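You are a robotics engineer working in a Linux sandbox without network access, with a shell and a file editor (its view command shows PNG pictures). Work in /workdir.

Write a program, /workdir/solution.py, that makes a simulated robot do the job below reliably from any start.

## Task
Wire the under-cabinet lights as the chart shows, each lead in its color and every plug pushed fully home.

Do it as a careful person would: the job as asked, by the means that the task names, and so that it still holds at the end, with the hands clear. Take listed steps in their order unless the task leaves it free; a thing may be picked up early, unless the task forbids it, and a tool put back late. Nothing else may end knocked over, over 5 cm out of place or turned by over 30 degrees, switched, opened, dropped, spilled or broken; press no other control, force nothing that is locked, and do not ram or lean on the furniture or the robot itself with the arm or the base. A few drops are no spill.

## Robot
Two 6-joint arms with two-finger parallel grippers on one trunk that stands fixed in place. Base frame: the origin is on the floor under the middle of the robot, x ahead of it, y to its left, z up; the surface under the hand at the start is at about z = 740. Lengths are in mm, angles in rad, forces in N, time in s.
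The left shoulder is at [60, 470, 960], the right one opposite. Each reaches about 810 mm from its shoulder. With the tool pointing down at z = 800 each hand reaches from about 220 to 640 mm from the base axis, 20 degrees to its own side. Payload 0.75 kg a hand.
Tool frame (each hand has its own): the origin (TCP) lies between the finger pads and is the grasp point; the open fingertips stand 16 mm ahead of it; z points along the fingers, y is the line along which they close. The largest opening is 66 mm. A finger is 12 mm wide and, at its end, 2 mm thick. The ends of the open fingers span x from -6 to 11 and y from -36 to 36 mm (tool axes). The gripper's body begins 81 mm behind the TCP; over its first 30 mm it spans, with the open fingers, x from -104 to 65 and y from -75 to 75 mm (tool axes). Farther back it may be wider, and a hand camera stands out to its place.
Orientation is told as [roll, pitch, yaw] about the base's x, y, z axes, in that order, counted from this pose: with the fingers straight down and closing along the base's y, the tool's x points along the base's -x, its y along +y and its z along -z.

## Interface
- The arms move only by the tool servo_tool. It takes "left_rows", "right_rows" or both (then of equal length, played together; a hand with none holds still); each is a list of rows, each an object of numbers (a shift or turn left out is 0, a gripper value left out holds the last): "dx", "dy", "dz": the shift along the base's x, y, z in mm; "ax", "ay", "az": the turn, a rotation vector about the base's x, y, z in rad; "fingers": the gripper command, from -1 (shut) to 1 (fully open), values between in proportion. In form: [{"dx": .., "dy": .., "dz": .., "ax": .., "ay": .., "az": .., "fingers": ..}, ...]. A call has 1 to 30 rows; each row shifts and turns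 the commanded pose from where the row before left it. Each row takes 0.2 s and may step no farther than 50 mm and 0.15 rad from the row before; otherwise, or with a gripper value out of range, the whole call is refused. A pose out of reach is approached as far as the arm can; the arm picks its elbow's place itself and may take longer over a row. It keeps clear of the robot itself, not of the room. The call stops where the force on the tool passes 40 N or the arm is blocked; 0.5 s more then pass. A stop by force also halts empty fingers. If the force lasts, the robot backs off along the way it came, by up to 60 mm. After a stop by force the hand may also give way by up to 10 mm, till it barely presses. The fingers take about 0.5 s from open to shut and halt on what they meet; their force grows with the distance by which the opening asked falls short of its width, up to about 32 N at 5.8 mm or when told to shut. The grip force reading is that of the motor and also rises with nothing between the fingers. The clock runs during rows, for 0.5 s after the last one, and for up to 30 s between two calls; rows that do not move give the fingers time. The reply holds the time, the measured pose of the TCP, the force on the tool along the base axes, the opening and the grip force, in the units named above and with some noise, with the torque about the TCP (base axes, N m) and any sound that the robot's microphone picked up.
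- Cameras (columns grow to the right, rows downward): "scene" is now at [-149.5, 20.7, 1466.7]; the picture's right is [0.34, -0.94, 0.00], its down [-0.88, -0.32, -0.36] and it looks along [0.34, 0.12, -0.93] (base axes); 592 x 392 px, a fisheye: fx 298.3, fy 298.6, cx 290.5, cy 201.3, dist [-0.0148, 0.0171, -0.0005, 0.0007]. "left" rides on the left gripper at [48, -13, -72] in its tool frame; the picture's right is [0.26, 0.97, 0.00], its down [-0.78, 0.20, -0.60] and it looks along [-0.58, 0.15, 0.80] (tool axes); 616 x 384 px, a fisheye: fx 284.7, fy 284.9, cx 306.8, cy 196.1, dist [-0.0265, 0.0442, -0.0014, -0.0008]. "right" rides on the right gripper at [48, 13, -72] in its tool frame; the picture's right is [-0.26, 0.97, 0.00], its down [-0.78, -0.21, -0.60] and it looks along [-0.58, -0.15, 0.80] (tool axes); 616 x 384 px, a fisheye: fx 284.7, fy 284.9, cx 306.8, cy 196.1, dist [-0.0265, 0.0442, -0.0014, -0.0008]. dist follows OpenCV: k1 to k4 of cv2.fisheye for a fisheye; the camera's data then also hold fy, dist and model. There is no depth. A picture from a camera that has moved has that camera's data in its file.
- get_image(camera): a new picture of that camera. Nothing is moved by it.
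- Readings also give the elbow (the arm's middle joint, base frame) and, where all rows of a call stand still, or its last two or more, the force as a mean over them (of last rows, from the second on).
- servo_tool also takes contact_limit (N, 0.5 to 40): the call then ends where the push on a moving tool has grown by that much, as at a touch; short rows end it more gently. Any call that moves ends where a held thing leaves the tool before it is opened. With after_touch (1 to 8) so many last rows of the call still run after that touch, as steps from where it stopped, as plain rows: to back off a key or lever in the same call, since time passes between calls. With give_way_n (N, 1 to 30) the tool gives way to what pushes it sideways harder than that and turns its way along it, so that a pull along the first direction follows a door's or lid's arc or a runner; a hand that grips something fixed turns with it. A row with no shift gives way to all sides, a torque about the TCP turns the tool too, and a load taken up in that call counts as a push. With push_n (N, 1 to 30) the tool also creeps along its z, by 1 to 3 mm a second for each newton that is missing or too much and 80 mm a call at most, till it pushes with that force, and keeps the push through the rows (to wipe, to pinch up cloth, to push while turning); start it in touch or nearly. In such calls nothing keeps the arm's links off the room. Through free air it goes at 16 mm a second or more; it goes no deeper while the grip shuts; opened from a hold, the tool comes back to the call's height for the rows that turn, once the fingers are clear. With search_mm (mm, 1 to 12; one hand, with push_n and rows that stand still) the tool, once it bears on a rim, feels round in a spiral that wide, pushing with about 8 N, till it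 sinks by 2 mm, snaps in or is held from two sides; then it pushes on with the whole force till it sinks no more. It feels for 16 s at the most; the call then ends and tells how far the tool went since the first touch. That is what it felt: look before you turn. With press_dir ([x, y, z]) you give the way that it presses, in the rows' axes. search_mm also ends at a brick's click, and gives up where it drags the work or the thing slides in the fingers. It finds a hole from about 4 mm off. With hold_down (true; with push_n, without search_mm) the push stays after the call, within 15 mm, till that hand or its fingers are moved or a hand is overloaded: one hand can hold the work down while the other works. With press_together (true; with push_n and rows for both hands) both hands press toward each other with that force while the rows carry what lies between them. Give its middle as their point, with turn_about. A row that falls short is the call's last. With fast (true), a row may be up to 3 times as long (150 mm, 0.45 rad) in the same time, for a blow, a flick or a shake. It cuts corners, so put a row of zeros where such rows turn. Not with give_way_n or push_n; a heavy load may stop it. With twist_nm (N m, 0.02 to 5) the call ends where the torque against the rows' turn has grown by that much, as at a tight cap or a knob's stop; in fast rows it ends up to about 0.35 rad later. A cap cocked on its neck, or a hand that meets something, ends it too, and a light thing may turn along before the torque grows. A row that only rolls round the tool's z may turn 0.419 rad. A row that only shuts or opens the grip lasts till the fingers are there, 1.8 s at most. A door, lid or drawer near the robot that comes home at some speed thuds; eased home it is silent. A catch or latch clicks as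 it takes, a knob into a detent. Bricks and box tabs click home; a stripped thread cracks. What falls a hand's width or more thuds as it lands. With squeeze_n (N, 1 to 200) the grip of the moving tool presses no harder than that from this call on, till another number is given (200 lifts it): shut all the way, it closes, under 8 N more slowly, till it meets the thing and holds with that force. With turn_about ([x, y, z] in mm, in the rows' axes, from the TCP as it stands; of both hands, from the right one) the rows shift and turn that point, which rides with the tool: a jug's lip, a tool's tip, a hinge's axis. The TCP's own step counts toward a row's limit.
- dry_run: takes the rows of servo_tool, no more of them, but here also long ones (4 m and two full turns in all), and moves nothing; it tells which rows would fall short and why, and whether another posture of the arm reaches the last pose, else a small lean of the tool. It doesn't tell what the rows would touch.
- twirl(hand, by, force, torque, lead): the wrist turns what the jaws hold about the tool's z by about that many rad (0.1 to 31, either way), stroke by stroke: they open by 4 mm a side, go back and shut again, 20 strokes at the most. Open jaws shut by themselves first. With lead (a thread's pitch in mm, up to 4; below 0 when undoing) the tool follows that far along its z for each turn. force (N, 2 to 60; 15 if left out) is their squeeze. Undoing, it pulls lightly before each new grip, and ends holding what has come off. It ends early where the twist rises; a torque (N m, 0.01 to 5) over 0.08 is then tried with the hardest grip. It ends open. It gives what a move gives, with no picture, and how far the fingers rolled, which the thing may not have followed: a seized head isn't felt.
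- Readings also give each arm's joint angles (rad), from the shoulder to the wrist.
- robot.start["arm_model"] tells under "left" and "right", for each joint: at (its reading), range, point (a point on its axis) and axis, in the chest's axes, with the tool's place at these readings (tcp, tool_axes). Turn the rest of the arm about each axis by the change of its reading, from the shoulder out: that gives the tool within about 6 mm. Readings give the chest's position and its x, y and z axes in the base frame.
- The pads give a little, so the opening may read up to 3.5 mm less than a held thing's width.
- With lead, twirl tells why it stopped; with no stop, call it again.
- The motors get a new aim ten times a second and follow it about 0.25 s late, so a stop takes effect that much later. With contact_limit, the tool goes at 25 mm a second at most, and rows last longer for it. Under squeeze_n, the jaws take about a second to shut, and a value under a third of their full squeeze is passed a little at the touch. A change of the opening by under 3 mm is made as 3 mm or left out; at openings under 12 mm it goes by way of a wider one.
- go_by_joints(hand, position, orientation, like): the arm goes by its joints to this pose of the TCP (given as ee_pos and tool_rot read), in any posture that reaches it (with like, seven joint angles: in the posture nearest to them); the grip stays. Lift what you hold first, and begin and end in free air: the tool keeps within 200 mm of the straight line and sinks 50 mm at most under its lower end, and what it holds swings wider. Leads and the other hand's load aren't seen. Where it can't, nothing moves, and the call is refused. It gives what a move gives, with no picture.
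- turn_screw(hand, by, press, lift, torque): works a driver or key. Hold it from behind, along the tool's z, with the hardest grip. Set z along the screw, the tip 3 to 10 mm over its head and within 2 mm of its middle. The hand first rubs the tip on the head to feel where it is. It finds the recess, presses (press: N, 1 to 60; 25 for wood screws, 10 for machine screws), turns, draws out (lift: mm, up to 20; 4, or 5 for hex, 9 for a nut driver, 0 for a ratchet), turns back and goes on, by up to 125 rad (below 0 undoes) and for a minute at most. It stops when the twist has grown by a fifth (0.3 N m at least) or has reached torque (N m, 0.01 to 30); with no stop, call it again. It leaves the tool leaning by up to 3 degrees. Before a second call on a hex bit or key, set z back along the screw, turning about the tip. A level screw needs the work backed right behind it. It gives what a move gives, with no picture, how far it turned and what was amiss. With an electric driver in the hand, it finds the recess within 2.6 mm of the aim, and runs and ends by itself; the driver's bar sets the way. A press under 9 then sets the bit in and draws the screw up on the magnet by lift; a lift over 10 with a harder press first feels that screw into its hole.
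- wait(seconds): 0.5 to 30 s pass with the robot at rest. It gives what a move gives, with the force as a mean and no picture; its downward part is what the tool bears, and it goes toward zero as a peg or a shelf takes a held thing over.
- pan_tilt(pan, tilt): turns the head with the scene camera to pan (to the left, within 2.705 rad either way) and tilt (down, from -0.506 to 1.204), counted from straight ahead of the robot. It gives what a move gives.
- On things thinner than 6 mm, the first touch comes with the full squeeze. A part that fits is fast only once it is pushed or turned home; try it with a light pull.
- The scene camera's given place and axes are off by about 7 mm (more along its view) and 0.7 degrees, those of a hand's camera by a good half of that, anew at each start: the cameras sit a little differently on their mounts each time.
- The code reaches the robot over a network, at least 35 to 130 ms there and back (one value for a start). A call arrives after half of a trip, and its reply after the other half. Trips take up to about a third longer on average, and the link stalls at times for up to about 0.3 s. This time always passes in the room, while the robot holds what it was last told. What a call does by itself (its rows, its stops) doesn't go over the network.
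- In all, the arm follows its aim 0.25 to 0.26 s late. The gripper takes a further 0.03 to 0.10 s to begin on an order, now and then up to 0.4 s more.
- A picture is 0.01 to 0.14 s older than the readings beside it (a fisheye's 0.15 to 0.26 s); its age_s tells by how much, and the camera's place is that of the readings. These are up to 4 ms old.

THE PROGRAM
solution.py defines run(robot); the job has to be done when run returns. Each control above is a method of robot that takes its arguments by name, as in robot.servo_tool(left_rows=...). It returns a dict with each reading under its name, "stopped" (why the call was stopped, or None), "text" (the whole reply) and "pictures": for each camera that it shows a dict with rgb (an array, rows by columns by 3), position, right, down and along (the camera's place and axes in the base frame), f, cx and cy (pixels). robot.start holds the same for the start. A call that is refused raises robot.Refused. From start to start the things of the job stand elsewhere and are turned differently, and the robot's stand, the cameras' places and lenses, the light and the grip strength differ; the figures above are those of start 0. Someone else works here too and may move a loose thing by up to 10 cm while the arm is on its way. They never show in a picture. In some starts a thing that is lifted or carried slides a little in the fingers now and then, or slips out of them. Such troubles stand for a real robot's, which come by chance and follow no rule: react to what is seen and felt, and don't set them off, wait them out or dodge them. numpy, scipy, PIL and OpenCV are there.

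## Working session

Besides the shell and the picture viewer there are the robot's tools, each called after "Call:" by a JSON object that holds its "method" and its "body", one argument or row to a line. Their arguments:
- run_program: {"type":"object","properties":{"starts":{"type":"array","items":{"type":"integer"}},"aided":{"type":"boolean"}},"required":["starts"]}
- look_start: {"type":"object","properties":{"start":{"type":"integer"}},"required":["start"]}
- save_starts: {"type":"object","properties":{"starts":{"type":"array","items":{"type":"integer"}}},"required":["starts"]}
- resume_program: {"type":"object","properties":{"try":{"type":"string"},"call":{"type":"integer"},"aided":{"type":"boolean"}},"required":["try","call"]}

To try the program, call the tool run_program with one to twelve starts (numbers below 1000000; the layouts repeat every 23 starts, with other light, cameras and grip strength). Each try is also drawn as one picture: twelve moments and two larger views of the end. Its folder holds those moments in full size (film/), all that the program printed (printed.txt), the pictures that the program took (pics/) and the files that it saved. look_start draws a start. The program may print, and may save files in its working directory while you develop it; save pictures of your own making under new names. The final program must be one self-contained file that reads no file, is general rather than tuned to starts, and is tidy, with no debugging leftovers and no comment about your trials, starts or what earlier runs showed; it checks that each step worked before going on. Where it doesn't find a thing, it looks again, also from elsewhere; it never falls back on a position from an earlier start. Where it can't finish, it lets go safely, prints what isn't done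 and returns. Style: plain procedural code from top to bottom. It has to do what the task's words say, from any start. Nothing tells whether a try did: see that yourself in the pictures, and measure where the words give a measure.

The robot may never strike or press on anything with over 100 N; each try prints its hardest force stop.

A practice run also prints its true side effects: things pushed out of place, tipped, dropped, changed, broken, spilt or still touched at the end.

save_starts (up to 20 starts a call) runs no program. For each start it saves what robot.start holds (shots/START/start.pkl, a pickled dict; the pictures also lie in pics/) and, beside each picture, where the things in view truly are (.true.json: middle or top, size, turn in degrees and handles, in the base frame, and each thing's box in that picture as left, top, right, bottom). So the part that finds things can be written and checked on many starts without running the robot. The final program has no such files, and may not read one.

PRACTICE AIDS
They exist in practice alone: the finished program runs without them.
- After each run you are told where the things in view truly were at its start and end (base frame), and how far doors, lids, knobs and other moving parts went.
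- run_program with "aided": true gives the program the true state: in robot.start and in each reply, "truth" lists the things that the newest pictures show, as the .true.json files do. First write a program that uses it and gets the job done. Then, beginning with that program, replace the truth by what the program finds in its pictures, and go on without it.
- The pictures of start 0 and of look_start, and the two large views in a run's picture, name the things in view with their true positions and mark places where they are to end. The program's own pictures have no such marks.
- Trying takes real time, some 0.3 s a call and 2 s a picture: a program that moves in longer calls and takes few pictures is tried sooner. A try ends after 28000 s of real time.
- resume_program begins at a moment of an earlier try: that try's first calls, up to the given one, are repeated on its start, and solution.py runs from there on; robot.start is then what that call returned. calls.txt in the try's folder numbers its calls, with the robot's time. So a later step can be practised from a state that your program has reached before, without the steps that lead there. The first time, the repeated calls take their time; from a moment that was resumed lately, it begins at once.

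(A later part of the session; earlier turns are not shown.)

```bash
cd /workdir && wc -l src/*.py dbg.py && cat src/00_head.py src/10_geom.py src/20_edges.py src/25_fingers.py
```

```text
   50 src/00_head.py
   76 src/10_geom.py
  177 src/20_edges.py
   52 src/25_fingers.py
   26 src/30_rail.py
  182 src/40_arm.py
   87 src/50_plug.py
  121 src/55_cable.py
  104 src/60_plan.py
  240 src/70_act.py
   86 src/80_main.py
   43 dbg.py
 1244 total
"""Wire the under-cabinet lights: find each lead, take its plugs one by one and push them into their sockets."""
import itertools

import cv2
import numpy as np

TABLE_Z = 740.0
SOCKET_Z = 772.0
UP = np.array([0.0, 0.0, 1.0])
TOOL_DOWN = np.diag([-1.0, 1.0, -1.0])
SIDE = {"left": 1, "right": -1}

# The rail's frame has its origin in the splitter's socket 1, x into the sockets, y to the left, z up.
# Each device: its right and left end, its colour, and its sockets as label: y.
DEVICES = {
    "driver": (318, 428, (35, 35, 35), {"OUT": 353}),
    "dimmer": (201, 285, (105, 105, 105), {"IN": 263, "OUT": 223}),
    "light 1": (99, 167, (165, 160, 150), {"1": 133}),
    "splitter": (-89, 65, (22, 55, 90), {"IN": 44, "1": 0, "2": -34, "3": -68}),
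    "light 2": (-196, -128, (165, 160, 150), {"2": -162}),
    "light 3": (-302, -234, (165, 160, 150), {"3": -268}),
}
DEVICE_BOTTOM, DEVICE_TOP, DEVICE_DEPTH = -19.0, 25.5, 63.0
BENCH, BENCH_NEAR, BENCH_RIGHT, BENCH_LEFT = TABLE_Z - SOCKET_Z, -275.0, -330.0, 450.0
BODY, PIN_TIP = 14.0, 23.0  # from the middle of a plug's body to its ends and to its pin's tip
CHART = [
    ("black", ("driver", "OUT"), ("dimmer", "IN")),
    ("black", ("dimmer", "OUT"), ("splitter", "IN")),
    ("white", ("light 1", "1"), ("splitter", "1")),
    ("white", ("splitter", "2"), ("light 2", "2")),
    ("white", ("splitter", "3"), ("light 3", "3")),
]
# Outlines of the labels over the sockets, clockwise, in mm to the right of and above the socket.
LABELS = {
    "IN": [[(-8.8, 8.9), (-8.8, 21.9), (-6.2, 21.9), (-6.2, 8.9)],
           [(-3.2, 8.9), (-3.2, 21.9), (0, 21.9), (5.8, 12.2), (5.8, 21.9), (8.2, 21.9), (8.2, 8.9), (4.9, 8.9),
            (-0.8, 18.7), (-0.8, 8.9)]],
    "OUT": [[(-13.3, 15.6), (-12.3, 19), (-8.9, 20.4), (-5.4, 19), (-4.4, 15.6), (-5.5, 12.3), (-8.9, 11), (-12.3, 12.3)],
            [(-11.4, 15.6), (-10.8, 13.3), (-8.9, 12.5), (-6.9, 13.3), (-6.3, 15.6), (-6.9, 18), (-8.9, 18.9), (-10.8, 18)],
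            [(-2.9, 20.2), (-1.1, 20.2), (-1.1, 13.8), (0.9, 12.5), (2.9, 13.8), (2.9, 20.2), (4.9, 20.2), (4.9, 13.8),
             (3.7, 11.7), (1, 10.9), (-1.8, 11.7), (-2.9, 13.8)],
            [(6, 20.2), (13.4, 20.2), (13.4, 18.7), (10.6, 18.7), (10.6, 11.1), (8.8, 11.1), (8.8, 18.7), (6, 18.7)]],
    "1": [[(-4.3, 8.9), (-4.3, 10.8), (-1, 10.8), (-1, 19.7), (-4.2, 17.9), (-4.2, 19.9), (-0.9, 21.9), (1.6, 21.9),
           (1.6, 10.8), (4.6, 10.8), (4.6, 8.9)]],
    "2": [[(-4.9, 8.9), (-4.9, 10.8), (-3.4, 13.1), (0.9, 16.9), (1.6, 18.6), (-0.2, 20.1), (-2.1, 18.2), (-4.7, 18.4),
           (-3.2, 21.3), (-0.2, 22.1), (3, 21.2), (4.2, 18.4), (3.2, 15.7), (-1.9, 11), (4.4, 11), (4.4, 8.9)]],
    "3": [[(-4.9, 12.4), (-2.3, 12.6), (-0.2, 10.8), (1.9, 12.6), (0.8, 14.3), (-1.5, 14.5), (-1.5, 16.6), (0.6, 16.9),
           (1.6, 18.4), (-0.2, 20.1), (-2.1, 18.4), (-4.7, 18.6), (-3.2, 21.3), (-0.2, 22.1), (3, 21.3), (4.2, 18.7),
           (2.1, 15.6), (4.6, 12.5), (3.3, 9.6), (-0.2, 8.6), (-3.5, 9.6)]],
}


# ---------------------------------------------------------------- geometry

def unit(v):
    v = np.asarray(v, float)
    return v / (np.linalg.norm(v, axis=-1, keepdims=True) + 1e-12)


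def turn(vector):
    return cv2.Rodrigues(np.array(vector, float))[0]


def turn_of(matrix):
    """The rotation vector of a rotation by less than half a turn."""
    axis = np.array([matrix[2, 1] - matrix[1, 2], matrix[0, 2] - matrix[2, 0], matrix[1, 0] - matrix[0, 1]]) / 2
    return unit(axis) * np.arctan2(np.linalg.norm(axis), (np.trace(matrix) - 1) / 2)


def frame(position=(0, 0, 0), rotation=np.eye(3)):
    pose = np.eye(4)
    pose[:3, :3], pose[:3, 3] = rotation, position
    return pose


def offset(six):
    return frame(six[:3], turn(six[3:]))


def posed(position, yaw=0.0, roll=0.0, pitch=0.0):
    """A frame turned by yaw, then rolled about its x, then with its x raised by pitch."""
    return frame(position, turn([0, 0, yaw]) @ turn([roll, 0, 0]) @ turn([0, -pitch, 0]))


def inverse(pose):
    return frame(-pose[:3, 3] @ pose[:3, :3], pose[:3, :3].T)


def apply(pose, points):
    return np.asarray(points, float) @ pose[:3, :3].T + pose[:3, 3]


def difference(goal, pose):
    return np.r_[goal[:3, 3] - pose[:3, 3], turn_of(goal[:3, :3] @ pose[:3, :3].T)]


def shifted(pose, shift):
    return frame(pose[:3, 3] + shift, pose[:3, :3])


def wrapped(angle):
    return (angle + np.pi) % (2 * np.pi) - np.pi


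def squared(matrix):
    u, _, v = np.linalg.svd(matrix)
    return u @ v


def camera_frame(picture):
    return frame(picture["position"], squared(np.array([picture["right"], picture["down"], picture["along"]]).T))


def project(picture, points):
    """Pixels of points given in the camera's frame."""
    radius = np.hypot(points[..., 0], points[..., 1]) + 1e-9
    angle = np.arctan2(radius, points[..., 2])
    k, a2 = picture["dist"], np.minimum(angle, 1.5) ** 2
    scale = angle * (1 + a2 * (k[0] + a2 * (k[1] + a2 * (k[2] + a2 * k[3])))) / radius
    return np.stack([picture["cx"] + picture["f"] * scale * points[..., 0],
                     picture["cy"] + picture["fy"] * scale * points[..., 1]], -1)


def sample(image, pixels):
    """The image's values at an array of pixels of shape (rows, columns, 2); zero outside."""
    return cv2.remap(image, pixels.astype(np.float32), None, cv2.INTER_LINEAR)


# ---------------------------------------------------------------- edge models and their fit to a picture
# An edge model has one row a point: place (3), tangent (3), outward direction (3), radius, the least cosine between
# the outward direction and the silhouette's, the colour step on going outward (3), and a weight.

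def edge(start, end, outward, step, spacing, radius=0.0, cosine=-1.0, weight=1.0):
    start, end = np.array(start, float), np.array(end, float)
    count = max(1, round(np.linalg.norm(end - start) / spacing))
    points = start + (end - start) * ((np.arange(count) + 0.5) / count)[:, None]
    rest = np.r_[unit(end - start), unit(outward), radius, cosine, unit(step), weight]
    return np.c_[points, np.tile(rest, (count, 1))]


def box_edges(low, high, radius, spacing, style):
    """The twelve edges of a rounded box; style(outward) gives an edge's colour step and weight."""
    low, high, edges = np.array(low) + radius, np.array(high) - radius, []
    for outward in itertools.product((-1, 0, 1), repeat=3):
        if np.abs(outward).sum() == 2:
            step, weight = style(outward)
            if weight:
                sign = np.array(outward)
                edges.append(edge(np.where(sign > 0, high, low), np.where(sign < 0, low, high), sign, step, spacing,
                                  radius, 0.72, weight))
    return edges


def printed_edges(outline, y, step, weight):
    points = [np.array([0, y - right, up]) for right, up in outline]
    return [edge(a, b, np.cross(b - a, [1, 0, 0]), step, 2.2, weight=weight)
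            for a, b in zip(points, points[1:] + points[:1])]


def rail_model(labels):
    wood, bench, edges = np.array([125, 92, 58]), np.array([85, 98, 70]), []
    for right, left, colour, sockets in DEVICES.values():
        def style(outward):
            if outward[2] == 1:
                return bench - colour, 0.1 * (not labels)
            return wood - colour, 0.25 * (outward[0] == -1 or outward[2] == -1)
        edges += box_edges([0, right, DEVICE_BOTTOM], [DEVICE_DEPTH, left, DEVICE_TOP], 2.0, 4.0, style)
        for label, y in sockets.items():
            if labels:
                ink = np.ones(3) * (1 if colour[0] > 80 else -1)
                for outline in LABELS[label]:
                    edges += printed_edges(outline, y, ink, 1.0)
                hole = [(3.2 * np.sin(a), 3.2 * np.cos(a)) for a in np.arange(14) * np.pi / 7]
                edges += printed_edges(hole, y, np.ones(3), 2.0)
    edges.append(edge([-1, -316, -32], [-1, 442, -32], [0, 0, -1], [-1, 0, 0.1], 7.0, weight=0.15))
    return np.vstack(edges)


def seen_edges(picture, model, pose, mask):
    """The model's edge points in view: rows, places in the camera's frame, pixels and outward normals in the picture."""
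    rotation = pose[:3, :3].T
    points, tangent, outward = apply(pose, model[:, :3]), model[:, 3:6] @ rotation, model[:, 6:9] @ rotation
    side = unit(np.cross(tangent, points))
    cosine = (side * outward).sum(1)
    side *= np.sign(cosine)[:, None]
    points = points + side * model[:, 9:10]
    pixels = project(picture, points)
    along = unit(project(picture, points + 0.1 * tangent) - pixels)
    normal = np.c_[along[:, 1], -along[:, 0]]
    normal *= np.sign(((project(picture, points + 0.1 * side) - pixels) * normal).sum(1))[:, None]
    keep = (np.abs(cosine) > model[:, 10]) & (points[:, 2] > 0) & (sample(mask, pixels[None])[0] > 0.99)
    return model[keep], points[keep], pixels[keep], normal[keep]


def edge_offsets(picture, rows, pixels, normal, reach):
    """How far along its normal each edge lies from where it is expected, and how clear it is (0 to 1)."""
    steps = np.arange(-reach - 1.0, reach + 1.01, 0.5)
    line = pixels[:, None] + steps[None, :, None] * normal[:, None]
    sideways = np.c_[normal[:, 1], -normal[:, 0]][:, None]
    profiles = np.array([sample(picture["smooth"], line + k * sideways) for k in (-1, 0, 1)])
    slopes = profiles[:, :, 2:] - profiles[:, :, :-2]
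    slope = np.einsum("nsc,nc->ns", slopes.mean(0), rows[:, 11:14])
    skew = np.abs(np.einsum("nsc,nc->ns", (profiles[2] - profiles[0])[:, 1:-1], rows[:, 11:14])) / 2
    steps = steps[2:-2]
    middle, before, after = slope[:, 1:-1], slope[:, :-2], slope[:, 2:]
    peak = (middle >= before) & (middle > after) & (middle > 1.5 * skew[:, 1:-1])
    merit = peak * np.sqrt(middle.clip(0)) * np.exp(-0.7 * (steps / reach) ** 2)
    index = np.arange(len(rows)), merit.argmax(1)
    fine = (before - after)[index] / np.minimum(2 * (before + after - 2 * middle)[index], -1e-6)
    clear = peak[index] * np.clip(middle[index] / picture["faint"] - 0.5, 0, 1)
    return steps[index[1]] + 0.5 * fine.clip(-0.5, 0.5), clear


def pose_slopes(place, state):
    """The pose that place gives for the state, and its change with each entry of the state."""
    pose = place(state)
    return pose, np.array([difference(place(state + step), pose) for step in np.eye(len(state)) * 1e-5]).T / 1e-5


def fit(picture, model, place, prior, spread, mask, state=None, reaches=(5, 4, 3, 2, 2, 1.5)):
    """Adjusts a state until the model, at place(state) in the camera's frame, lies on the picture's edges.

    Returns the state, its covariance, the weight of the edges found and their share of those in view."""
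    state = np.array(prior if state is None else state, float)
    knowledge, covariance, found, share = np.linalg.inv(spread), spread, 0.0, 0.0
    for reach in reaches:
        pose, slopes = pose_slopes(place, state)
        rows, points, pixels, normal = seen_edges(picture, model, pose, mask)
        if len(rows) < 6:
            return state, spread, 0.0, 0.0
        miss, clear = edge_offsets(picture, rows, pixels, normal, reach)
        push = np.stack([((project(picture, points + step) - pixels) * normal).sum(1) for step in np.eye(3) * 0.01], 1) * 100
        jacobian = np.c_[push, np.cross(points - pose[:3, 3], push)] @ slopes
        change = np.zeros(len(state))
        for tolerance in (reach, reach / 2, reach / 3, reach / 3):
            rest = miss - jacobian @ change
            weight = clear * rows[:, 14] / (1 + (rest / tolerance) ** 2) ** 2
            weight = weight / (0.3 + 0.008 * weight.sum())
            covariance = np.linalg.inv(knowledge + jacobian.T @ (weight[:, None] * jacobian))
            change = covariance @ (jacobian.T @ (weight * miss) + knowledge @ (prior - state))
        state = state + change
        found = (clear * rows[:, 14] * (np.abs(miss - jacobian @ change) < 1.0)).sum()
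        share = found / rows[:, 14].sum()
    return state, covariance, found, share


def likely_states(picture, model, place, prior, spread, mask, reach, count):
    """Slides the model over the picture, a little turned and scaled as the spread allows; the best few states."""
    pose, slopes = pose_slopes(place, prior)
    rows, points, pixels, normal = seen_edges(picture, model, pose, mask)
    if len(rows) < 6:
        return []
    pick = slice(None, None, 1 + len(rows) // 220)
    rows, points, pixels, normal = rows[pick], points[pick], pixels[pick], normal[pick]
    push = np.stack([project(picture, points + step) - pixels for step in np.eye(3) * 0.01], 2) * 100
    flow = np.concatenate([push, np.cross((points - pose[:3, 3])[:, None], push)], 2) @ slopes
    root = np.linalg.cholesky(spread)
    mean_flow = flow.mean(0) @ root
    slide = root @ np.linalg.pinv(mean_flow)
    still = root @ (np.eye(len(prior)) - np.linalg.pinv(mean_flow) @ mean_flow)
    _, sizes, modes = np.linalg.svd(flow.reshape(-1, len(prior)) @ still / np.sqrt(len(rows)), full_matrices=False)
    levels = [np.linspace(-2, 2, 2 * n + 1) if n else [0] for n in np.minimum(sizes[:2] / 1.3, (9, 2)[:len(sizes)]).astype(int)]
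    margin, options = reach + 2, []
    blurred = cv2.GaussianBlur(picture["smooth"], (0, 0), 1.0)
    gradient = np.dstack([cv2.Sobel(blurred, -1, 1, 0), cv2.Sobel(blurred, -1, 0, 1)]) * mask[..., None] / (8 * picture["faint"])
    gradient = np.pad(gradient, ((margin, margin), (margin, margin), (0, 0)))
    filters = (normal[:, :, None] * rows[:, None, 11:14]).reshape(-1, 6).astype(np.float32)
    grid = np.stack(np.meshgrid(*[np.arange(-reach, reach + 1)] * 2), -1)
    penalty = np.einsum("yxi,ij,yxj->yx", grid, np.linalg.inv(mean_flow @ mean_flow.T + np.eye(2)), grid)
    for level in itertools.product(*levels):
        state = prior + still @ (np.array(level) @ modes[:2])
        corners = np.round(pixels + flow @ (state - prior)).astype(int).clip(0, np.array(mask.shape[::-1]) - 1) + 2
        score = np.zeros(penalty.shape, np.float32)
        for (u, v), weights, weight in zip(corners, filters, np.sqrt(rows[:, 14])):
            score += np.float32(weight) * (gradient[v:v + 2 * reach + 1, u:u + 2 * reach + 1] @ weights).clip(-0.5, 1)
        score -= (0.3 * (penalty + np.sum(np.square(level)))).astype(np.float32)
        peaks = np.argwhere(score == cv2.dilate(score, np.ones((9, 9))))
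        options += [(score[v, u], state + slide @ grid[v, u]) for v, u in peaks]
    best = []
    for _, state in sorted(options, key=lambda option: -option[0])[:300]:
        if len(best) < count and all(np.linalg.norm(flow @ (state - other), axis=1).mean() > 4 for other in best):
            best.append(state)
    return best


def search(picture, model, place, prior, spread, mask, reach, count=2):
    """As fit, for a model that may lie up to reach pixels from where the prior puts it."""
    starts = [prior] + likely_states(picture, model, place, prior, spread, mask, reach, count)
    return max((fit(picture, model, place, prior, spread, mask, state) for state in starts), key=lambda result: result[2])


def prepared(picture):
    picture = dict(picture, smooth=cv2.GaussianBlur(picture["rgb"].astype(np.float32), (0, 0), 0.6))
    picture["faint"] = max(3.0, 0.04 * float(np.percentile(picture["smooth"], 75)))
    rows, columns = np.indices(picture["rgb"].shape[:2])
    inside = np.hypot(columns - picture["cx"], rows - picture["cy"]) < 300
    inside[:4] = inside[-4:] = inside[:, :4] = inside[:, -4:] = False
    picture["inside"] = inside.astype(np.float32)
    return picture


RAIL_OUTLINE = rail_model(labels=False)
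RAIL = rail_model(labels=True)


# ---------------------------------------------------------------- the fingers in the hand's camera
# Points of a finger are given as x, distance outward from its pad, and z, in the tool's frame.

FINGER_EDGES = [((8.14, 0, 16), (-1.53, 0, 16), (0, -1, 1), 1.0),
                ((-1.53, 0, 16), (-22.76, 5.66, -45), (-1, -1, 0), 3.0),
                ((8.14, 2.71, 16), (17.82, 21, -30), (1, 1, 0), 3.0)]
FINGER_PARTS = [
    [(8.2, 0, 16), (-1.5, 0, 16), (8.2, 2.8, 16), (-27, 6.9, -57), (-23, 7.5, -63), (19, 8, -60), (19.8, 6, -39), (19.8, 24.5, -38)],
    [(17 + 10.5 * np.cos(a), u, -50 + 10.5 * np.sin(a)) for a in np.arange(12) * np.pi / 6 for u in (7, 27)],
    [(x, u, z) for x in (-19, 19.5) for u in (8, 27) for z in (-57, -84)],
]


def on_finger(point, side, width):
    return np.array([point[0], side * (width / 2 + point[1]), point[2]])


def finger_model(width):
    return np.vstack([edge(on_finger(start, side, width), on_finger(end, side, width), on_finger(outward, side, 0), np.ones(3), spacing)
                      for side in (1, -1) for start, end, outward, spacing in FINGER_EDGES])


def without(picture, mask, pose, solids, margin):
    """The mask less the convex solids, given by their corners in a frame that has this pose in the camera's."""
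    hidden = np.zeros(mask.shape, np.uint8)
    for solid in solids:
        points = apply(pose, solid)
        points = points[points[:, 2] > 0.5]
        if len(points) > 2:
            outline = points[cv2.convexHull((points[:, :2] / points[:, 2:]).astype(np.float32), returnPoints=False)[:, 0]]
            outline = np.linspace(outline, np.roll(outline, -1, 0), 16, axis=1).reshape(-1, 3)
            cv2.fillPoly(hidden, [np.round(project(picture, outline)).astype(np.int32)], 1)
    return mask * (1 - cv2.dilate(hidden, cv2.getStructuringElement(cv2.MORPH_ELLIPSE, (2 * margin + 1,) * 2)))


def corners(*spans):
    return np.array(list(itertools.product(*spans)), float)


def gripper_solids(width):
    fingers = [[on_finger(point, side, width) for point in part] for part in FINGER_PARTS for side in (1, -1)]
    return fingers + [corners((-60, 12), (-75, 75), (-81, -90))]


def mount_from_fingers(picture, given, width):
    """The camera's frame in the tool's, from where the open fingers show; None if they are not made out."""
    spread = np.diag([4, 4, 7, 0.007, 0.007, 0.007]) ** 2
    state, _, _, share = search(picture, finger_model(width), lambda state: inverse(given @ offset(state)), np.zeros(6), spread,
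                                picture["inside"], 45, 4)
    return given @ offset(state) if share > 0.7 else None
```

```bash
cd /workdir && cat src/30_rail.py src/40_arm.py
```

```text
# ---------------------------------------------------------------- the rail with the devices

def plan_view(picture, camera, image, corner, shape, scale, height):
    """The image as seen from above on a level plane: row and column count steps of scale mm in x and y from the corner."""
    rows, columns = np.indices(shape)
    points = np.stack([corner[0] + rows * scale, corner[1] + columns * scale, np.full(shape, height)], -1)
    return sample(image, project(picture, apply(inverse(camera), points)))


def rail_in_scene(picture):
    """The rail's frame as the head's camera sees it, found by the blue splitter; None if it is not in view."""
    camera, corner, scale = camera_frame(picture), np.array([300.0, -500.0]), 3.0
    view = plan_view(picture, camera, picture["smooth"], corner, (180, 334), scale, SOCKET_Z + DEVICE_TOP)
    blue = ((view[..., 2] - view[..., 0]) / (view.sum(2) + 30) > 0.05).astype(np.uint8)
    _, _, blobs, middles = cv2.connectedComponentsWithStats(cv2.morphologyEx(blue, cv2.MORPH_CLOSE, np.ones((7, 7))))
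    best = (15.0, None)
    for blob, middle in zip(blobs[1:], middles[1:]):
        for yaw in (-0.12, 0.0, 0.12) * int(blob[4] * scale ** 2 > 3500):
            def place(state):
                return inverse(camera) @ posed([*state[:2], SOCKET_Z], state[2]) @ frame([-18, 12, 0])
            prior = np.r_[corner + middle[::-1] * scale, yaw]
            state, _, found, _ = search(picture, RAIL_OUTLINE, place, prior, np.diag([15, 15, 0.05]) ** 2, picture["inside"], 12)
            best = max(best, (found, camera @ place(state)), key=lambda option: option[0])
    return best[1]


# ---------------------------------------------------------------- the arms
# From here on poses are in the rail's frame. An arm's error holds six joint offsets and the offset of its base.

JOINTS = [0, 1, 3, 4, 5, 6]
FRICTION = np.array([0.0025, 0.017, 0.005, 0.002, 0.004, 0.004])
STIFFNESS = np.array([175, 200, 220, 55, 130, 20]) * 1000.0  # N mm a radian
ERROR_SPREAD = np.array([0.018, 0.012, 0.015, 0.06, 0.03, 0.045, 12, 12, 1.5, 0.002, 0.002, 0.012])


def read_pose(reply, hand):
    roll, pitch, yaw = reply[hand + "_tool_rot"]
    return frame(reply[hand + "_ee_pos"], turn([0, 0, yaw]) @ turn([0, pitch, 0]) @ turn([roll, 0, 0]) @ TOOL_DOWN)


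def new_arm(start, hand):
    model, chest = start["arm_model"][hand], frame(start["chest position"], np.transpose(start["chest axes"]))
    return {"at": np.array(model["at"])[JOINTS], "limits": np.array(model["range"])[JOINTS],
            "points": apply(chest, model["point"])[JOINTS], "axes": unit(np.array(model["axis"])[JOINTS] @ chest[:3, :3].T),
            "home": chest @ frame(model["tcp"], squared(np.transpose(model["tool_axes"]))),
            "given": inverse(read_pose(start, hand)) @ camera_frame(start["pictures"][hand]), "mount": None, "located": False,
            "aim": read_pose(start, hand), "friction": FRICTION.copy(), "way": np.zeros(6),
            "joints": np.array(model["at"])[JOINTS], "error": np.zeros(12), "spread": np.diag(ERROR_SPREAD ** 2)}


def forward(arm, joints):
    """The tool's pose in the robot's frame, and its change with each joint."""
    chain, points, axes = np.eye(4), [], []
    for point, axis, angle in zip(arm["points"], arm["axes"], joints - arm["at"]):
        points.append(apply(chain, point))
        axes.append(chain[:3, :3] @ axis)
        rotation = turn(axis * angle)
        chain = chain @ frame(point - rotation @ point, rotation)
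    pose = chain @ arm["home"]
    return pose, np.vstack([np.cross(axes, pose[:3, 3] - points).T, np.transpose(axes)])


def backward(arm, goal, joints):
    """The joints, near those given, that bring the tool closest to the goal, and by how many mm it falls short."""
    scale = np.array([1, 1, 1, 200, 200, 200])
    for _ in range(30):
        pose, jacobian = forward(arm, joints)
        miss, jacobian = difference(goal, pose) * scale, jacobian * scale[:, None]
        step = np.linalg.solve(jacobian.T @ jacobian + 4 * np.eye(6), jacobian.T @ miss)
        if np.abs(step).max() < 1e-5:
            break
        joints = np.clip(joints + step * min(1, 0.4 / np.abs(step).max()), *arm["limits"].T)
    return joints, np.linalg.norm(miss)


def true_tool(rig, hand, error=None):
    arm = rig[hand]
    error = arm["error"] if error is None else error
    return offset(error[6:]) @ rig["base"] @ forward(arm, arm["joints"] + error[:6])[0]


def joints_for(rig, hand, goal, near):
    arm = rig[hand]
    joints, short = backward(arm, inverse(offset(arm["error"][6:]) @ rig["base"]) @ goal, near + arm["error"][:6])
    return joints - arm["error"][:6], short


def note_pose(arm, pose, near):
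    """Takes up a new reading; the arm's error is less certain the farther it has moved."""
    joints = backward(arm, pose, near)[0]
    moved = joints - arm["joints"]
    way = np.where(np.abs(moved) > 0.0015, np.sign(moved), arm["way"])
    arm["spread"] = arm["spread"] + np.diag(np.r_[0.006 ** 2 * np.abs(moved).mean() + 0.002 ** 2 * (way != arm["way"]), np.zeros(6)])
    arm["joints"], arm["way"] = joints, way


def play(rig, hand, aims, fingers=None, **options):
    """Takes the commanded pose through the aims, given in the robot's frame. Returns why it stopped, if it did."""
    arm, rows = rig[hand], []
    for aim in aims:
        change = difference(aim, arm["aim"])
        count = int(max(np.linalg.norm(change[:3]) / 45, np.linalg.norm(change[3:]) / 0.14)) + 1
        row = dict(zip(("dx", "dy", "dz", "ax", "ay", "az"), map(float, change / count)))
        rows += [row if fingers is None else dict(row, fingers=fingers)] * count
        arm["aim"] = aim
    for first in range(0, len(rows), 30):
        reply = rig["reply"] = rig["robot"].servo_tool(**{hand + "_rows": rows[first:first + 30]}, **options)
        note_pose(arm, read_pose(reply, hand), np.array(reply[hand + "_joint angles"])[JOINTS])
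        rig["heard"] += str(reply.get("heard") or "")
        if reply["stopped"]:
            arm["aim"] = read_pose(reply, hand)
            break
    return reply["stopped"]


def between(start, goal, step):
    change = difference(goal, start)
    count = int(max(np.linalg.norm(change[:3]), 280 * np.linalg.norm(change[3:])) / step) + 1
    return [frame(start[:3, 3] + change[:3] * share, turn(change[3:] * share) @ start[:3, :3])
            for share in np.arange(1, count + 1) / count]


def move(rig, hand, *goals, step=28.0, learn=0.7, fingers=None, **options):
    """Goes through the goals on straight lines. Each joint is led by as much as its friction holds it back.

    What the joints miss the last goal by tells where the commanded pose really lies; in touch, learn has to be 0."""
    arm, aims = rig[hand], []
    joints, way = arm["joints"], arm["way"]
    for start, goal in zip((true_tool(rig, hand),) + goals, goals):
        for pose in between(start, goal, step):
            before, joints = joints, joints_for(rig, hand, pose, joints)[0]
            moving = np.abs(joints - before) > 0.0005
            way = np.where(moving, np.sign(joints - before), way)
            lead = arm["friction"] * way * np.where(moving, 1, 0.5)
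            aims.append(forward(arm, joints + lead)[0])
    stopped = play(rig, hand, aims, fingers, **options)
    miss = arm["joints"] - joints
    if learn and not stopped and np.abs(miss).max() < 0.08:
        arm["aim"] = forward(arm, joints + lead + learn * miss)[0]
        arm["friction"] = np.clip(arm["friction"] - 0.12 * (miss * way * moving).clip(-0.004, 0.004), 0.5 * FRICTION, 1.6 * FRICTION)
    trace("move", hand, rig, goals[-1], miss, way * moving)
    return stopped


def press(rig, hand, goal, force, point):
    """Aims so far beyond the goal that the soft joints make the tool push with this force at this point of it."""
    arm = rig[hand]
    joints = joints_for(rig, hand, goal, arm["joints"])[0]
    pose, jacobian = forward(arm, joints)
    force = force @ rig["base"][:3, :3]
    way = np.tanh(2000 * np.linalg.lstsq(jacobian, np.r_[unit(force), 0, 0, 0], rcond=1e-4)[0])
    torques = jacobian.T @ np.r_[force, np.cross(pose[:3, :3] @ point, force)]
    return play(rig, hand, [forward(arm, joints + arm["friction"] * way + torques / STIFFNESS)[0]] * 2)


def ease_off(rig, hand):
    play(rig, hand, [forward(rig[hand], rig[hand]["joints"])[0]] * 2)


def off_by(rig, hand, goal):
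    miss = difference(goal, true_tool(rig, hand))
    return np.linalg.norm(miss[:3]) + 20 * np.linalg.norm(miss[3:])


def settle(rig, hand, goal, tolerance, tries=4, **options):
    for _ in range(tries):
        if move(rig, hand, goal, **options) or off_by(rig, hand, goal) < tolerance:
            break
    return off_by(rig, hand, goal) < tolerance


def set_fingers(rig, hand, opening):
    play(rig, hand, [rig[hand]["aim"]] * 2, fingers=opening / 33 - 1)
    return rig["reply"][hand + "_width"]


def locate(rig, hand, picture, held=None):
    """Gives the picture its true camera. Where it shows enough of the rail, the arm's error is corrected by it."""
    arm, picture, width = rig[hand], prepared(picture), rig["reply"][hand + "_width"]
    note_pose(arm, camera_frame(picture) @ inverse(arm["given"]), arm["joints"])
    if arm["mount"] is None:
        arm["mount"] = mount_from_fingers(picture, arm["given"], width)
    mount = arm["given"] if arm["mount"] is None else arm["mount"]

    def place(error):
        return inverse(true_tool(rig, hand, error) @ mount)
    mask = picture["free"] = without(picture, picture["inside"], inverse(mount), gripper_solids(width), 3)
    mask = without(picture, mask, place(arm["error"]), [apply(pose, PLUG_SOLID) for pose in rig["plugged"].values()], 2)
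    if held is not None:
        mask = without(picture, mask, inverse(mount) @ held, [PLUG_SOLID], 3)
    searches = [(arm["spread"], 14, 2, 20, 0.5)] * arm["located"] + [(np.diag(ERROR_SPREAD ** 2), 55, 8, 90, 0.6)]
    for spread, reach, count, least, least_share in searches:
        error, spread, found, share = search(picture, RAIL, place, arm["error"], spread, mask, reach, count)
        picture["located"] = found > least and share > least_share
        trace("look", hand, rig, picture, found, share, error)
        if picture["located"]:
            arm["error"], arm["spread"], arm["located"] = error, spread, True
        if picture["located"] or found <= 120 * share:
            break
    picture["camera"] = true_tool(rig, hand) @ mount
    return picture


def look(rig, hand, held=None):
    play(rig, hand, [rig[hand]["aim"]])
    return locate(rig, hand, rig["robot"].get_image(camera=hand)["pictures"][hand], held)
```

```bash
cd /workdir && cat src/50_plug.py src/55_cable.py src/60_plan.py
```

```text
# ---------------------------------------------------------------- plugs
# A plug's frame has its origin in the middle of its body and x along its pin.

def plug_model(colour):
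    step = np.ones(3) * (1 if colour == "black" else -1)
    edges = box_edges([-BODY, -7, -7], [BODY, 7, 7], 1.7, 2.0, lambda outward: (step, 1.0))
    for side in (1, -1):
        edges.append(edge([BODY + 4, 0, 0], [PIN_TIP - 2, 0, 0], [0, side, 0], -np.ones(3), 1.0, 2.0, 0.0, 0.6))
        edges += [edge([-BODY - back, 0, 0], [-BODY - back - 1, 0, 0], [0, side, 0], step, 1.0, 4.5 - 0.15 * back, 0.0, 0.7)
                  for back in (2, 4, 6, 8, 10)]
    edges.append(edge([PIN_TIP - 2, -0.5, 0], [PIN_TIP - 2, 0.5, 0], [1, 0, 0], -np.ones(3), 0.5, 2.0, 0.0, 0.6))
    return np.vstack(edges)


PLUGS = {colour: plug_model(colour) for colour in ("black", "white")}
# Seen from behind, as in the fingers or in a socket, the body hides the pin and the sleeve hides part of the body.
FROM_BEHIND = {colour: model[(model[:, 0] < BODY) & ~((model[:, 6] < -0.5) & (model[:, 8] < -0.5) & (np.abs(model[:, 1]) < 4))]
               for colour, model in PLUGS.items()}
PLUG_SOLID = np.vstack([corners((-BODY, BODY), (-7, 7), (-7, 7)), corners((-BODY - 14, PIN_TIP), (-3, 3), (-3, 3))])
PLAN_CORNER, PLAN_SHAPE = np.array([-420.0, -470.0]), (430, 1060)


def lying(state):
    """The pose of a plug on the bench from x, y, heading and, if given, its lift, roll and pitch."""
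    x, y, heading, lift, roll, pitch = np.r_[state, np.zeros(6 - len(state))]
    return posed([x, y, BENCH + 7 + lift], heading, roll, pitch)


def bench_view(picture):
    """Adds views from above, a pixel to the mm: what is seen, and how much lighter or darker it is than its surround."""
    def plan(image):
        return plan_view(picture, picture["camera"], image, PLAN_CORNER, PLAN_SHAPE, 1.0, BENCH + 2)
    rows, columns = np.indices(PLAN_SHAPE)
    eye = picture["camera"][:3, 3]
    steep = np.hypot(rows + PLAN_CORNER[0] - eye[0], columns + PLAN_CORNER[1] - eye[1]) < 1.7 * (eye[2] - BENCH)
    seen = (plan(picture["free"]) > 0.99) & steep
    shade = np.log(plan(picture["smooth"]) @ np.float32([0, 0.5, 0.5]) + 8)
    picture["seen"] = cv2.erode(seen.astype(np.uint8), np.ones((3, 3))).astype(np.float32)
    for colour, sign in (("white", 1), ("black", -1)):
        level = sign * shade
        for kind, size in (("thin", 11), ("thick", 31)):
            ground = cv2.dilate(cv2.erode(np.where(seen, level, np.float32(9)), np.ones((size, size))), np.ones((size, size)))
            picture[colour, kind] = np.clip(level - ground, 0, None) * picture["seen"]
    return picture


def plug_near(picture, colour, spot):
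    """The pose in which a plug lying within a few mm of the spot best suits the picture's edges, and how well."""
    view, model = inverse(picture["camera"]), PLUGS[colour]
    shifts = corners(np.arange(-9, 10, 1.5), np.arange(-9, 10, 1.5), [0])
    flow = project(picture, apply(view, shifts + [*spot, BENCH + 7])) - project(picture, apply(view, [*spot, BENCH + 7]))
    grey, options = np.log(picture["smooth"].mean(2) + 8), []
    for heading in np.arange(24) * np.pi / 12:
        rows, _, pixels, normal = seen_edges(picture, model, view @ lying([*spot, heading]), picture["free"])
        if len(rows) > 20:
            step = sample(grey, (pixels + 1.7 * normal) + flow[:, None]) - sample(grey, (pixels - 1.7 * normal) + flow[:, None])
            score = np.clip(step * np.sign(rows[:, 11]) / 0.35, -1, 1) @ rows[:, 14]
            options.append((score.max(), np.r_[spot + shifts[score.argmax(), :2], heading]))
    starts = [state for _, state in sorted(options, key=lambda option: -option[0])[:2]]
    starts += [state + [0, 0, np.pi] for state in starts[:1]]
    fits = [fit(picture, model, lambda state: view @ lying(state), start, np.diag([4, 4, 0.2]) ** 2, picture["free"], reaches=(3, 2, 1.5))
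            for start in starts]
    return max(fits, key=lambda result: result[2], default=(None, None, 0.0, 0.0))


def loose_plugs(pictures, colour):
    """The plugs of a colour that lie on the bench, the clearest first."""
    sightings = []
    for picture in pictures:
        depth = cv2.GaussianBlur(cv2.distanceTransform((picture[colour, "thick"] > 0.4).astype(np.uint8), cv2.DIST_L2, 5), (0, 0), 2)
        eye = picture["camera"][:3, 3]
        for peak in np.argwhere((depth > 4.2) & (depth == cv2.dilate(depth, np.ones((13, 13))))):
            spot = eye[:2] + (PLAN_CORNER + peak - eye[:2]) * (1 - 5 / (eye[2] - BENCH))
            if BENCH_NEAR - 15 < spot[0] < -8 and BENCH_RIGHT - 15 < spot[1] < BENCH_LEFT + 15:
                state, _, found, share = plug_near(picture, colour, spot)
                if found > 22 and share > 0.5:
                    sightings.append((found * share, state))
    plugs = []
    for worth, state in sorted(sightings, key=lambda sighting: -sighting[0]):
        same = [plug for plug in plugs if np.linalg.norm(plug["state"][:2] - state[:2]) < 12]
        if same:
            same[0]["views"].append((worth, state))
        else:
            plugs.append({"colour": colour, "state": state, "worth": worth, "views": [(worth, state)]})
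    return plugs


# ---------------------------------------------------------------- cords

CORD_LENGTH, CORD_STEP = 320.0, 8.0
LEVELS = BENCH + 2 + 3.0 * np.arange(-5, 17)


def cord_evidence(pictures, colour):
    """For each level and each place of the plan, how much the pictures that see it show a cord there (0 to 1)."""
    shown, seen = np.full((2, len(LEVELS), *PLAN_SHAPE), 0.01, np.float32)
    for picture in pictures:
        eye = picture["camera"][:3, 3] - [*PLAN_CORNER, BENCH + 2]
        ridge = cv2.GaussianBlur(np.clip(picture[colour, "thin"] / 0.5, 0, 1), (0, 0), 1.0)
        for index, level in enumerate(LEVELS):
            scale = 1 - (level - BENCH - 2) / eye[2]
            warp = np.array([[scale, 0, eye[1] * (1 - scale)], [0, scale, eye[0] * (1 - scale)]])
            shown[index] += cv2.warpAffine(ridge, warp, PLAN_SHAPE[::-1])
            seen[index] += cv2.warpAffine(picture["seen"], warp, PLAN_SHAPE[::-1])
    return shown / (seen + 0.02)


def follow_cord(evidence, plug):
    """The likeliest courses of the half of a cord next to a plug: their points, last headings and scores."""
    tail = apply(plug, [-BODY - 12, 0, 0])
    turns, climbs = corners(np.arange(-6, 7) * 0.06, (-1, 0, 1)).T
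    begin = corners((-1.5, 0, 1.5), (-0.1, 0, 0.1))
    points = (tail + begin[:, :1] * plug[:3, 1])[:, None]
    heading = np.arctan2(-plug[1, 0], -plug[0, 0]) + begin[:, 1]
    score, bend = np.zeros((2, len(begin)))
    for _ in range(round(CORD_LENGTH / 2 / CORD_STEP)):
        course = heading[:, None] + turns
        run = np.sqrt(CORD_STEP ** 2 - (3 * climbs) ** 2)
        steps = np.stack([run * np.cos(course - turns / 2), run * np.sin(course - turns / 2), 3 * climbs + 0 * course], -1)
        gain = score[:, None] - 1.5 * turns ** 2 - 4 * (turns - bend[:, None]) ** 2 - 0.04 * np.abs(climbs)
        for share in (0.5, 1.0):
            ends = points[:, -1:] + share * steps
            cell = np.round((ends - [*PLAN_CORNER, LEVELS[0]]) / [1, 1, 3]).astype(int).clip(0, [*np.subtract(PLAN_SHAPE, 1), len(LEVELS) - 1])
            gain += 0.5 * evidence[cell[..., 2], cell[..., 0], cell[..., 1]]
        gain -= 0.004 * np.abs(ends[..., 2] - BENCH - 2) + 0.5 * ((ends[..., 2] < BENCH) & (ends[..., 0] > BENCH_NEAR))
        order = np.argsort(-gain, axis=None)[:6000]
        keys = np.c_[cell.reshape(-1, 3)[order] // [3, 3, 2], np.floor(course.ravel()[order] / 0.15)] @ [1e9, 1e6, 1e4, 1]
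        parent, choice = np.unravel_index(order[np.sort(np.unique(keys, return_index=True)[1])[:500]], gain.shape)
        points = np.concatenate([points[parent], ends[parent, choice][:, None]], 1)
        heading, bend, score = course[parent, choice], turns[choice], gain[parent, choice]
    return points, heading, score


def join_cord(first, second):
    """The best cord made of two halves: its mean score a step, and its points."""
    (points, heading, score), (other_points, other_heading, other_score) = first, second
    gap = other_points[None, :, -1] - points[:, None, -1]
    kink = wrapped(other_heading[None] + np.pi - heading[:, None])
    cos, sin = np.cos(heading[:, None] + kink / 2), np.sin(heading[:, None] + kink / 2)
    along, across = gap[..., 0] * cos + gap[..., 1] * sin, gap[..., 1] * cos - gap[..., 0] * sin
    steps = 2 * (points.shape[1] - 1)
    total = (score[:, None] + other_score[None] - ((along + steps * CORD_STEP - CORD_LENGTH) / 8) ** 2 - (across / 3) ** 2
             - (gap[..., 2] / 6) ** 2 - (kink / (0.3 + np.abs(along) / 40)) ** 2)
    one, other = np.unravel_index(total.argmax(), total.shape)
    return total[one, other] / steps, np.vstack([points[one], other_points[other][::-1]])


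def pairings(cords, count, taken=frozenset()):
    """All sets of up to count cords that share no plug."""
    yield []
    for index, cord in enumerate(cords if count else []):
        if not taken & cord["plugs"]:
            for rest in pairings(cords[index + 1:], count - 1, taken | cord["plugs"]):
                yield [cord] + rest


def open_leads(rig, pictures, evidence, colour):
    """The leads of a colour that have a loose plug. Each has a margin: by how much it beats any other reading of the bench."""
    pairs = [pair for other, *pair in CHART if other == colour and not all(end in rig["plugged"] for end in pair)]
    fixed = [end for pair in pairs for end in pair if end in rig["plugged"]]
    ends = [(end, rig["plugged"][end], 1.0) for end in fixed]
    for index, plug in enumerate(loose_plugs(pictures, colour)[:2 * len(pairs) + 3] if pairs else []):
        trust = min(0.0, plug["worth"] - 30) / 120
        ends += [(index, lying(plug["state"]), trust), (index, lying(plug["state"] + [0, 0, np.pi]), trust - 0.1)]
    cords = []
    for one, other in itertools.combinations([end + (follow_cord(evidence, end[1]),) for end in ends], 2):
        if one[0] != other[0] and other[0] not in fixed:
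            score, points = join_cord(one[3], other[3])
            place, bonus = rig["mates"].get(one[0], (0, 0))
            score += one[2] + other[2] - 0.25 + bonus * (np.linalg.norm(other[1][:3, 3] - place) < 12)
            if score > (one[0] in fixed):
                cords.append({"colour": colour, "plugs": {one[0], other[0]}, "socket": one[0] if one[0] in fixed else None,
                              "ends": [one[1], other[1]], "points": points, "score": score})
    readings = sorted(pairings(sorted(cords, key=lambda cord: -cord["score"])[:25], len(pairs)), key=total_score, reverse=True)
    for lead in readings[0]:
        rival = next(leads for leads in readings if all(other["plugs"] != lead["plugs"] for other in leads))
        lead["margin"] = total_score(readings[0]) - total_score(rival)
    return readings[0]


def total_score(leads):
    return sum(lead["score"] for lead in leads)


def read_bench(rig, pictures):
    """The leads that have a loose plug, and the cords of those that are plugged in at both ends."""
    leads, cords = [], []
    for colour in ("black", "white"):
        evidence = cord_evidence(pictures, colour)
        leads += open_leads(rig, pictures, evidence, colour)
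        for other, *pair in CHART:
            if other == colour and all(end in rig["plugged"] for end in pair):
                cords.append(join_cord(*[follow_cord(evidence, rig["plugged"][end]) for end in pair])[1])
    trace("bench", "b", rig, leads, cords)
    return leads, cords


def things_around(plug, leads, cords):
    """Balls, as x, y, z and radius, that stand for all that lies on the bench but this plug and the start of its cord."""
    balls = []
    for points, ends in [(lead["points"], lead["ends"]) for lead in leads] + [(cord, []) for cord in cords]:
        if any(end is plug for end in ends):
            points = points[6:] if ends[0] is plug else points[:-6]
        balls += [np.c_[np.linspace(points[:-1], points[1:], 3, endpoint=False).reshape(-1, 3), np.full(3 * len(points) - 3, 2.0)]]
        balls += [np.c_[apply(end, corners((-20, -9, 0, 9, 19), [0], [0])), (4, 8, 8, 8, 3)] for end in ends if end is not plug]
    return np.vstack(balls)


# ---------------------------------------------------------------- choosing hand and grip

WIDE, NARROW = 28.0, 21.0  # openings of the fingers round a plug
PITCHES, ROLLS = np.radians([8, 14, 20, 26, 32]), np.radians([-8, 0, 8, 16, 24, 32])


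def socket_frame(end):
    return frame([0, DEVICES[end[0]][3][end[1]], 0])


def home_pose(end, roll=0.0, gap=BODY - PIN_TIP):
    """A plug's pose with its pin's tip so far before a socket; fully home unless the gap is given."""
    return socket_frame(end) @ posed([-PIN_TIP - gap, 0, 0], 0, roll)


def grip(pitch, along=0.0):
    """The tool's pose in a plug's frame: leaning back by pitch, its lowest corner 2.5 mm above the plug's underside."""
    pose = posed([along, 0, 0], 0, 0, pitch) @ frame([0, 0, 0], TOOL_DOWN) @ frame([-3.0, 0, -11.0])
    return shifted(pose, UP * (-4.5 - apply(pose, [8.1, 0, 16])[2]))


def parked(rig, hand):
    return rig["base"] @ frame([260, 440 * SIDE[hand], 935], TOOL_DOWN)


def hand_points(hand, width):
    fingers = [np.linspace(on_finger(start, side, width), on_finger(end, side, width), 14)
               for side in (1, -1) for start, end in (((8, 3, 16), (20, 24, -38)), ((-1.5, 2, 16), (-27, 8, -57)), ((-1.5, 3, 16), (-19, 27, -57)))]
    return np.vstack(fingers + [corners((-104, -50, 0, 65), (-75, 0, 75), (-81, -111)), corners((30, 68), (-20, 20), (-58,)) - [0, 13 * SIDE[hand], 0]])


def room_around(rig, hand, tool, width, own=None):
    """The least distance between the hand and the devices, the plugs in them and, the fingertips apart, the bench."""
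    points = apply(tool, hand_points(hand, width))
    boxes = [([0, -316, BENCH], [DEVICE_DEPTH, 442, DEVICE_TOP]), ([8, -302, BENCH], [DEVICE_DEPTH, 167, DEVICE_TOP + 10])]
    boxes += [(pose[:3, 3] - [BODY + 12, 8, 8], pose[:3, 3] + [BODY, 8, 8]) for end, pose in rig["plugged"].items() if end != own]
    room = min(np.maximum(np.subtract(low, points), points - high).max(1).min() for low, high in boxes)
    return min(room, points[-32:, 2].min() - BENCH - 8)


def strain(rig, hand, tool, width, own=None):
    """How awkward a pose of the tool is: near full reach, with the wrist straight, or close to things."""
    room = room_around(rig, hand, tool, width, own)
    if room < 0.5:
        return np.inf
    joints, short = joints_for(rig, hand, tool, rig[hand]["rest"])
    limits = rig[hand]["limits"]
    if short > 1 or joints[2] < 0.3 or (np.minimum(joints - limits[:, 0], limits[:, 1] - joints) < 0.08).any():
        return np.inf
    return (max(0, 1.1 - joints[2]) / 0.3) ** 2 + (max(0, 0.4 - joints[4]) / 0.2) ** 2 + (max(0, 5 - room) / 2) ** 2


def best_roll(rig, hand, end, held):
    """The cost and the roll about the pin with which a hand, holding a plug so, best brings it home."""
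    return min((strain(rig, hand, home_pose(end, roll) @ inverse(held), NARROW, end) + (roll / 0.25) ** 2, roll)
               for roll in -SIDE[hand] * ROLLS)


def clutter(tool, width, things):
    """How much other plugs and cords lie under or between the open fingers."""
    x, y, z = apply(inverse(tool), things[:, :3]).T
    height = np.maximum(16 - z, 0)
    room = np.max([-1.5 - 0.35 * height - x, x - 8.1 - 0.21 * height, np.abs(y) - width / 2 - 2.7 - 0.1 * height], 0) - things[:, 3]
    return (np.clip(6 - room.min(), 0, 12) / 2) ** 2


def grips(rig, plug, things, places, widths=(WIDE, NARROW)):
    """The ways to take a plug at these places along it, the best first: cost, hand, pitch, place and opening."""
    options = []
    for pitch, along, width in itertools.product(PITCHES, places, widths):
        tool = plug @ grip(pitch, along)
        cost = clutter(tool, width, things) + ((pitch - 0.35) / 0.15) ** 2 + abs(along) / 8 + 2 * (width < WIDE)
        options += [(cost + strain(rig, hand, tool, width), hand, pitch, along, width) for hand in SIDE]
    return sorted(option for option in options if option[0] < np.inf)


def plan_insertion(rig, plug, end, things, places=(0, -5, 3), widths=(WIDE, NARROW)):
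    """The best grip for taking a plug straight to a socket; its cost includes the push."""
    best = (np.inf,)
    for cost, hand, pitch, along, width in grips(rig, plug, things, places, widths):
        if cost < best[0]:
            best = min(best, (cost + best_roll(rig, hand, end, inverse(grip(pitch, along)))[0], hand, pitch, along, width))
    return best


def plan_relay(rig, plug, end, things, anchor):
    """The cost, the grip and the free place for moving a plug aside, so that it can go to its socket from there."""
    spots = []
    for x, y in corners(np.arange(-230, -70, 20), np.arange(BENCH_RIGHT + 50, BENCH_LEFT - 50, 20)):
        spot, way = lying([x, y, 0]), np.hypot(x - plug[0, 3], y - plug[1, 3])
        if way > 35 and (anchor is None or 90 < np.linalg.norm(spot[:3, 3] - anchor) < 0.8 * CORD_LENGTH):
            room = min((np.linalg.norm(things[:, :2] - [x + along, y], axis=1) - things[:, 3]).min() for along in (-15, 0, 15))
            spots.append(((max(0, 28 - room) / 5) ** 2 + way / 50 + abs(y - socket_frame(end)[1, 3]) / 150 + (x < -170), x, y))
    options, ways = [(np.inf, None, None)], grips(rig, plug, things, (0, 9, -10, -20, -30, -40))
    ways = [way for hand in SIDE for way in [way for way in ways if way[1] == hand][:2]]
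    for cost, x, y in sorted(spots)[:60]:
        spot = lying([x, y, 0])
        there = min(((way[0] + strain(rig, way[1], spot @ grip(*way[2:4]), way[4]), way) for way in ways), default=(np.inf,))
        if cost + there[0] < options[0][0]:
            options.append((cost + there[0] + plan_insertion(rig, spot, end, things, [0], [WIDE])[0], there[1], spot))
            options.sort(key=lambda option: option[0])
    return options[0]
```

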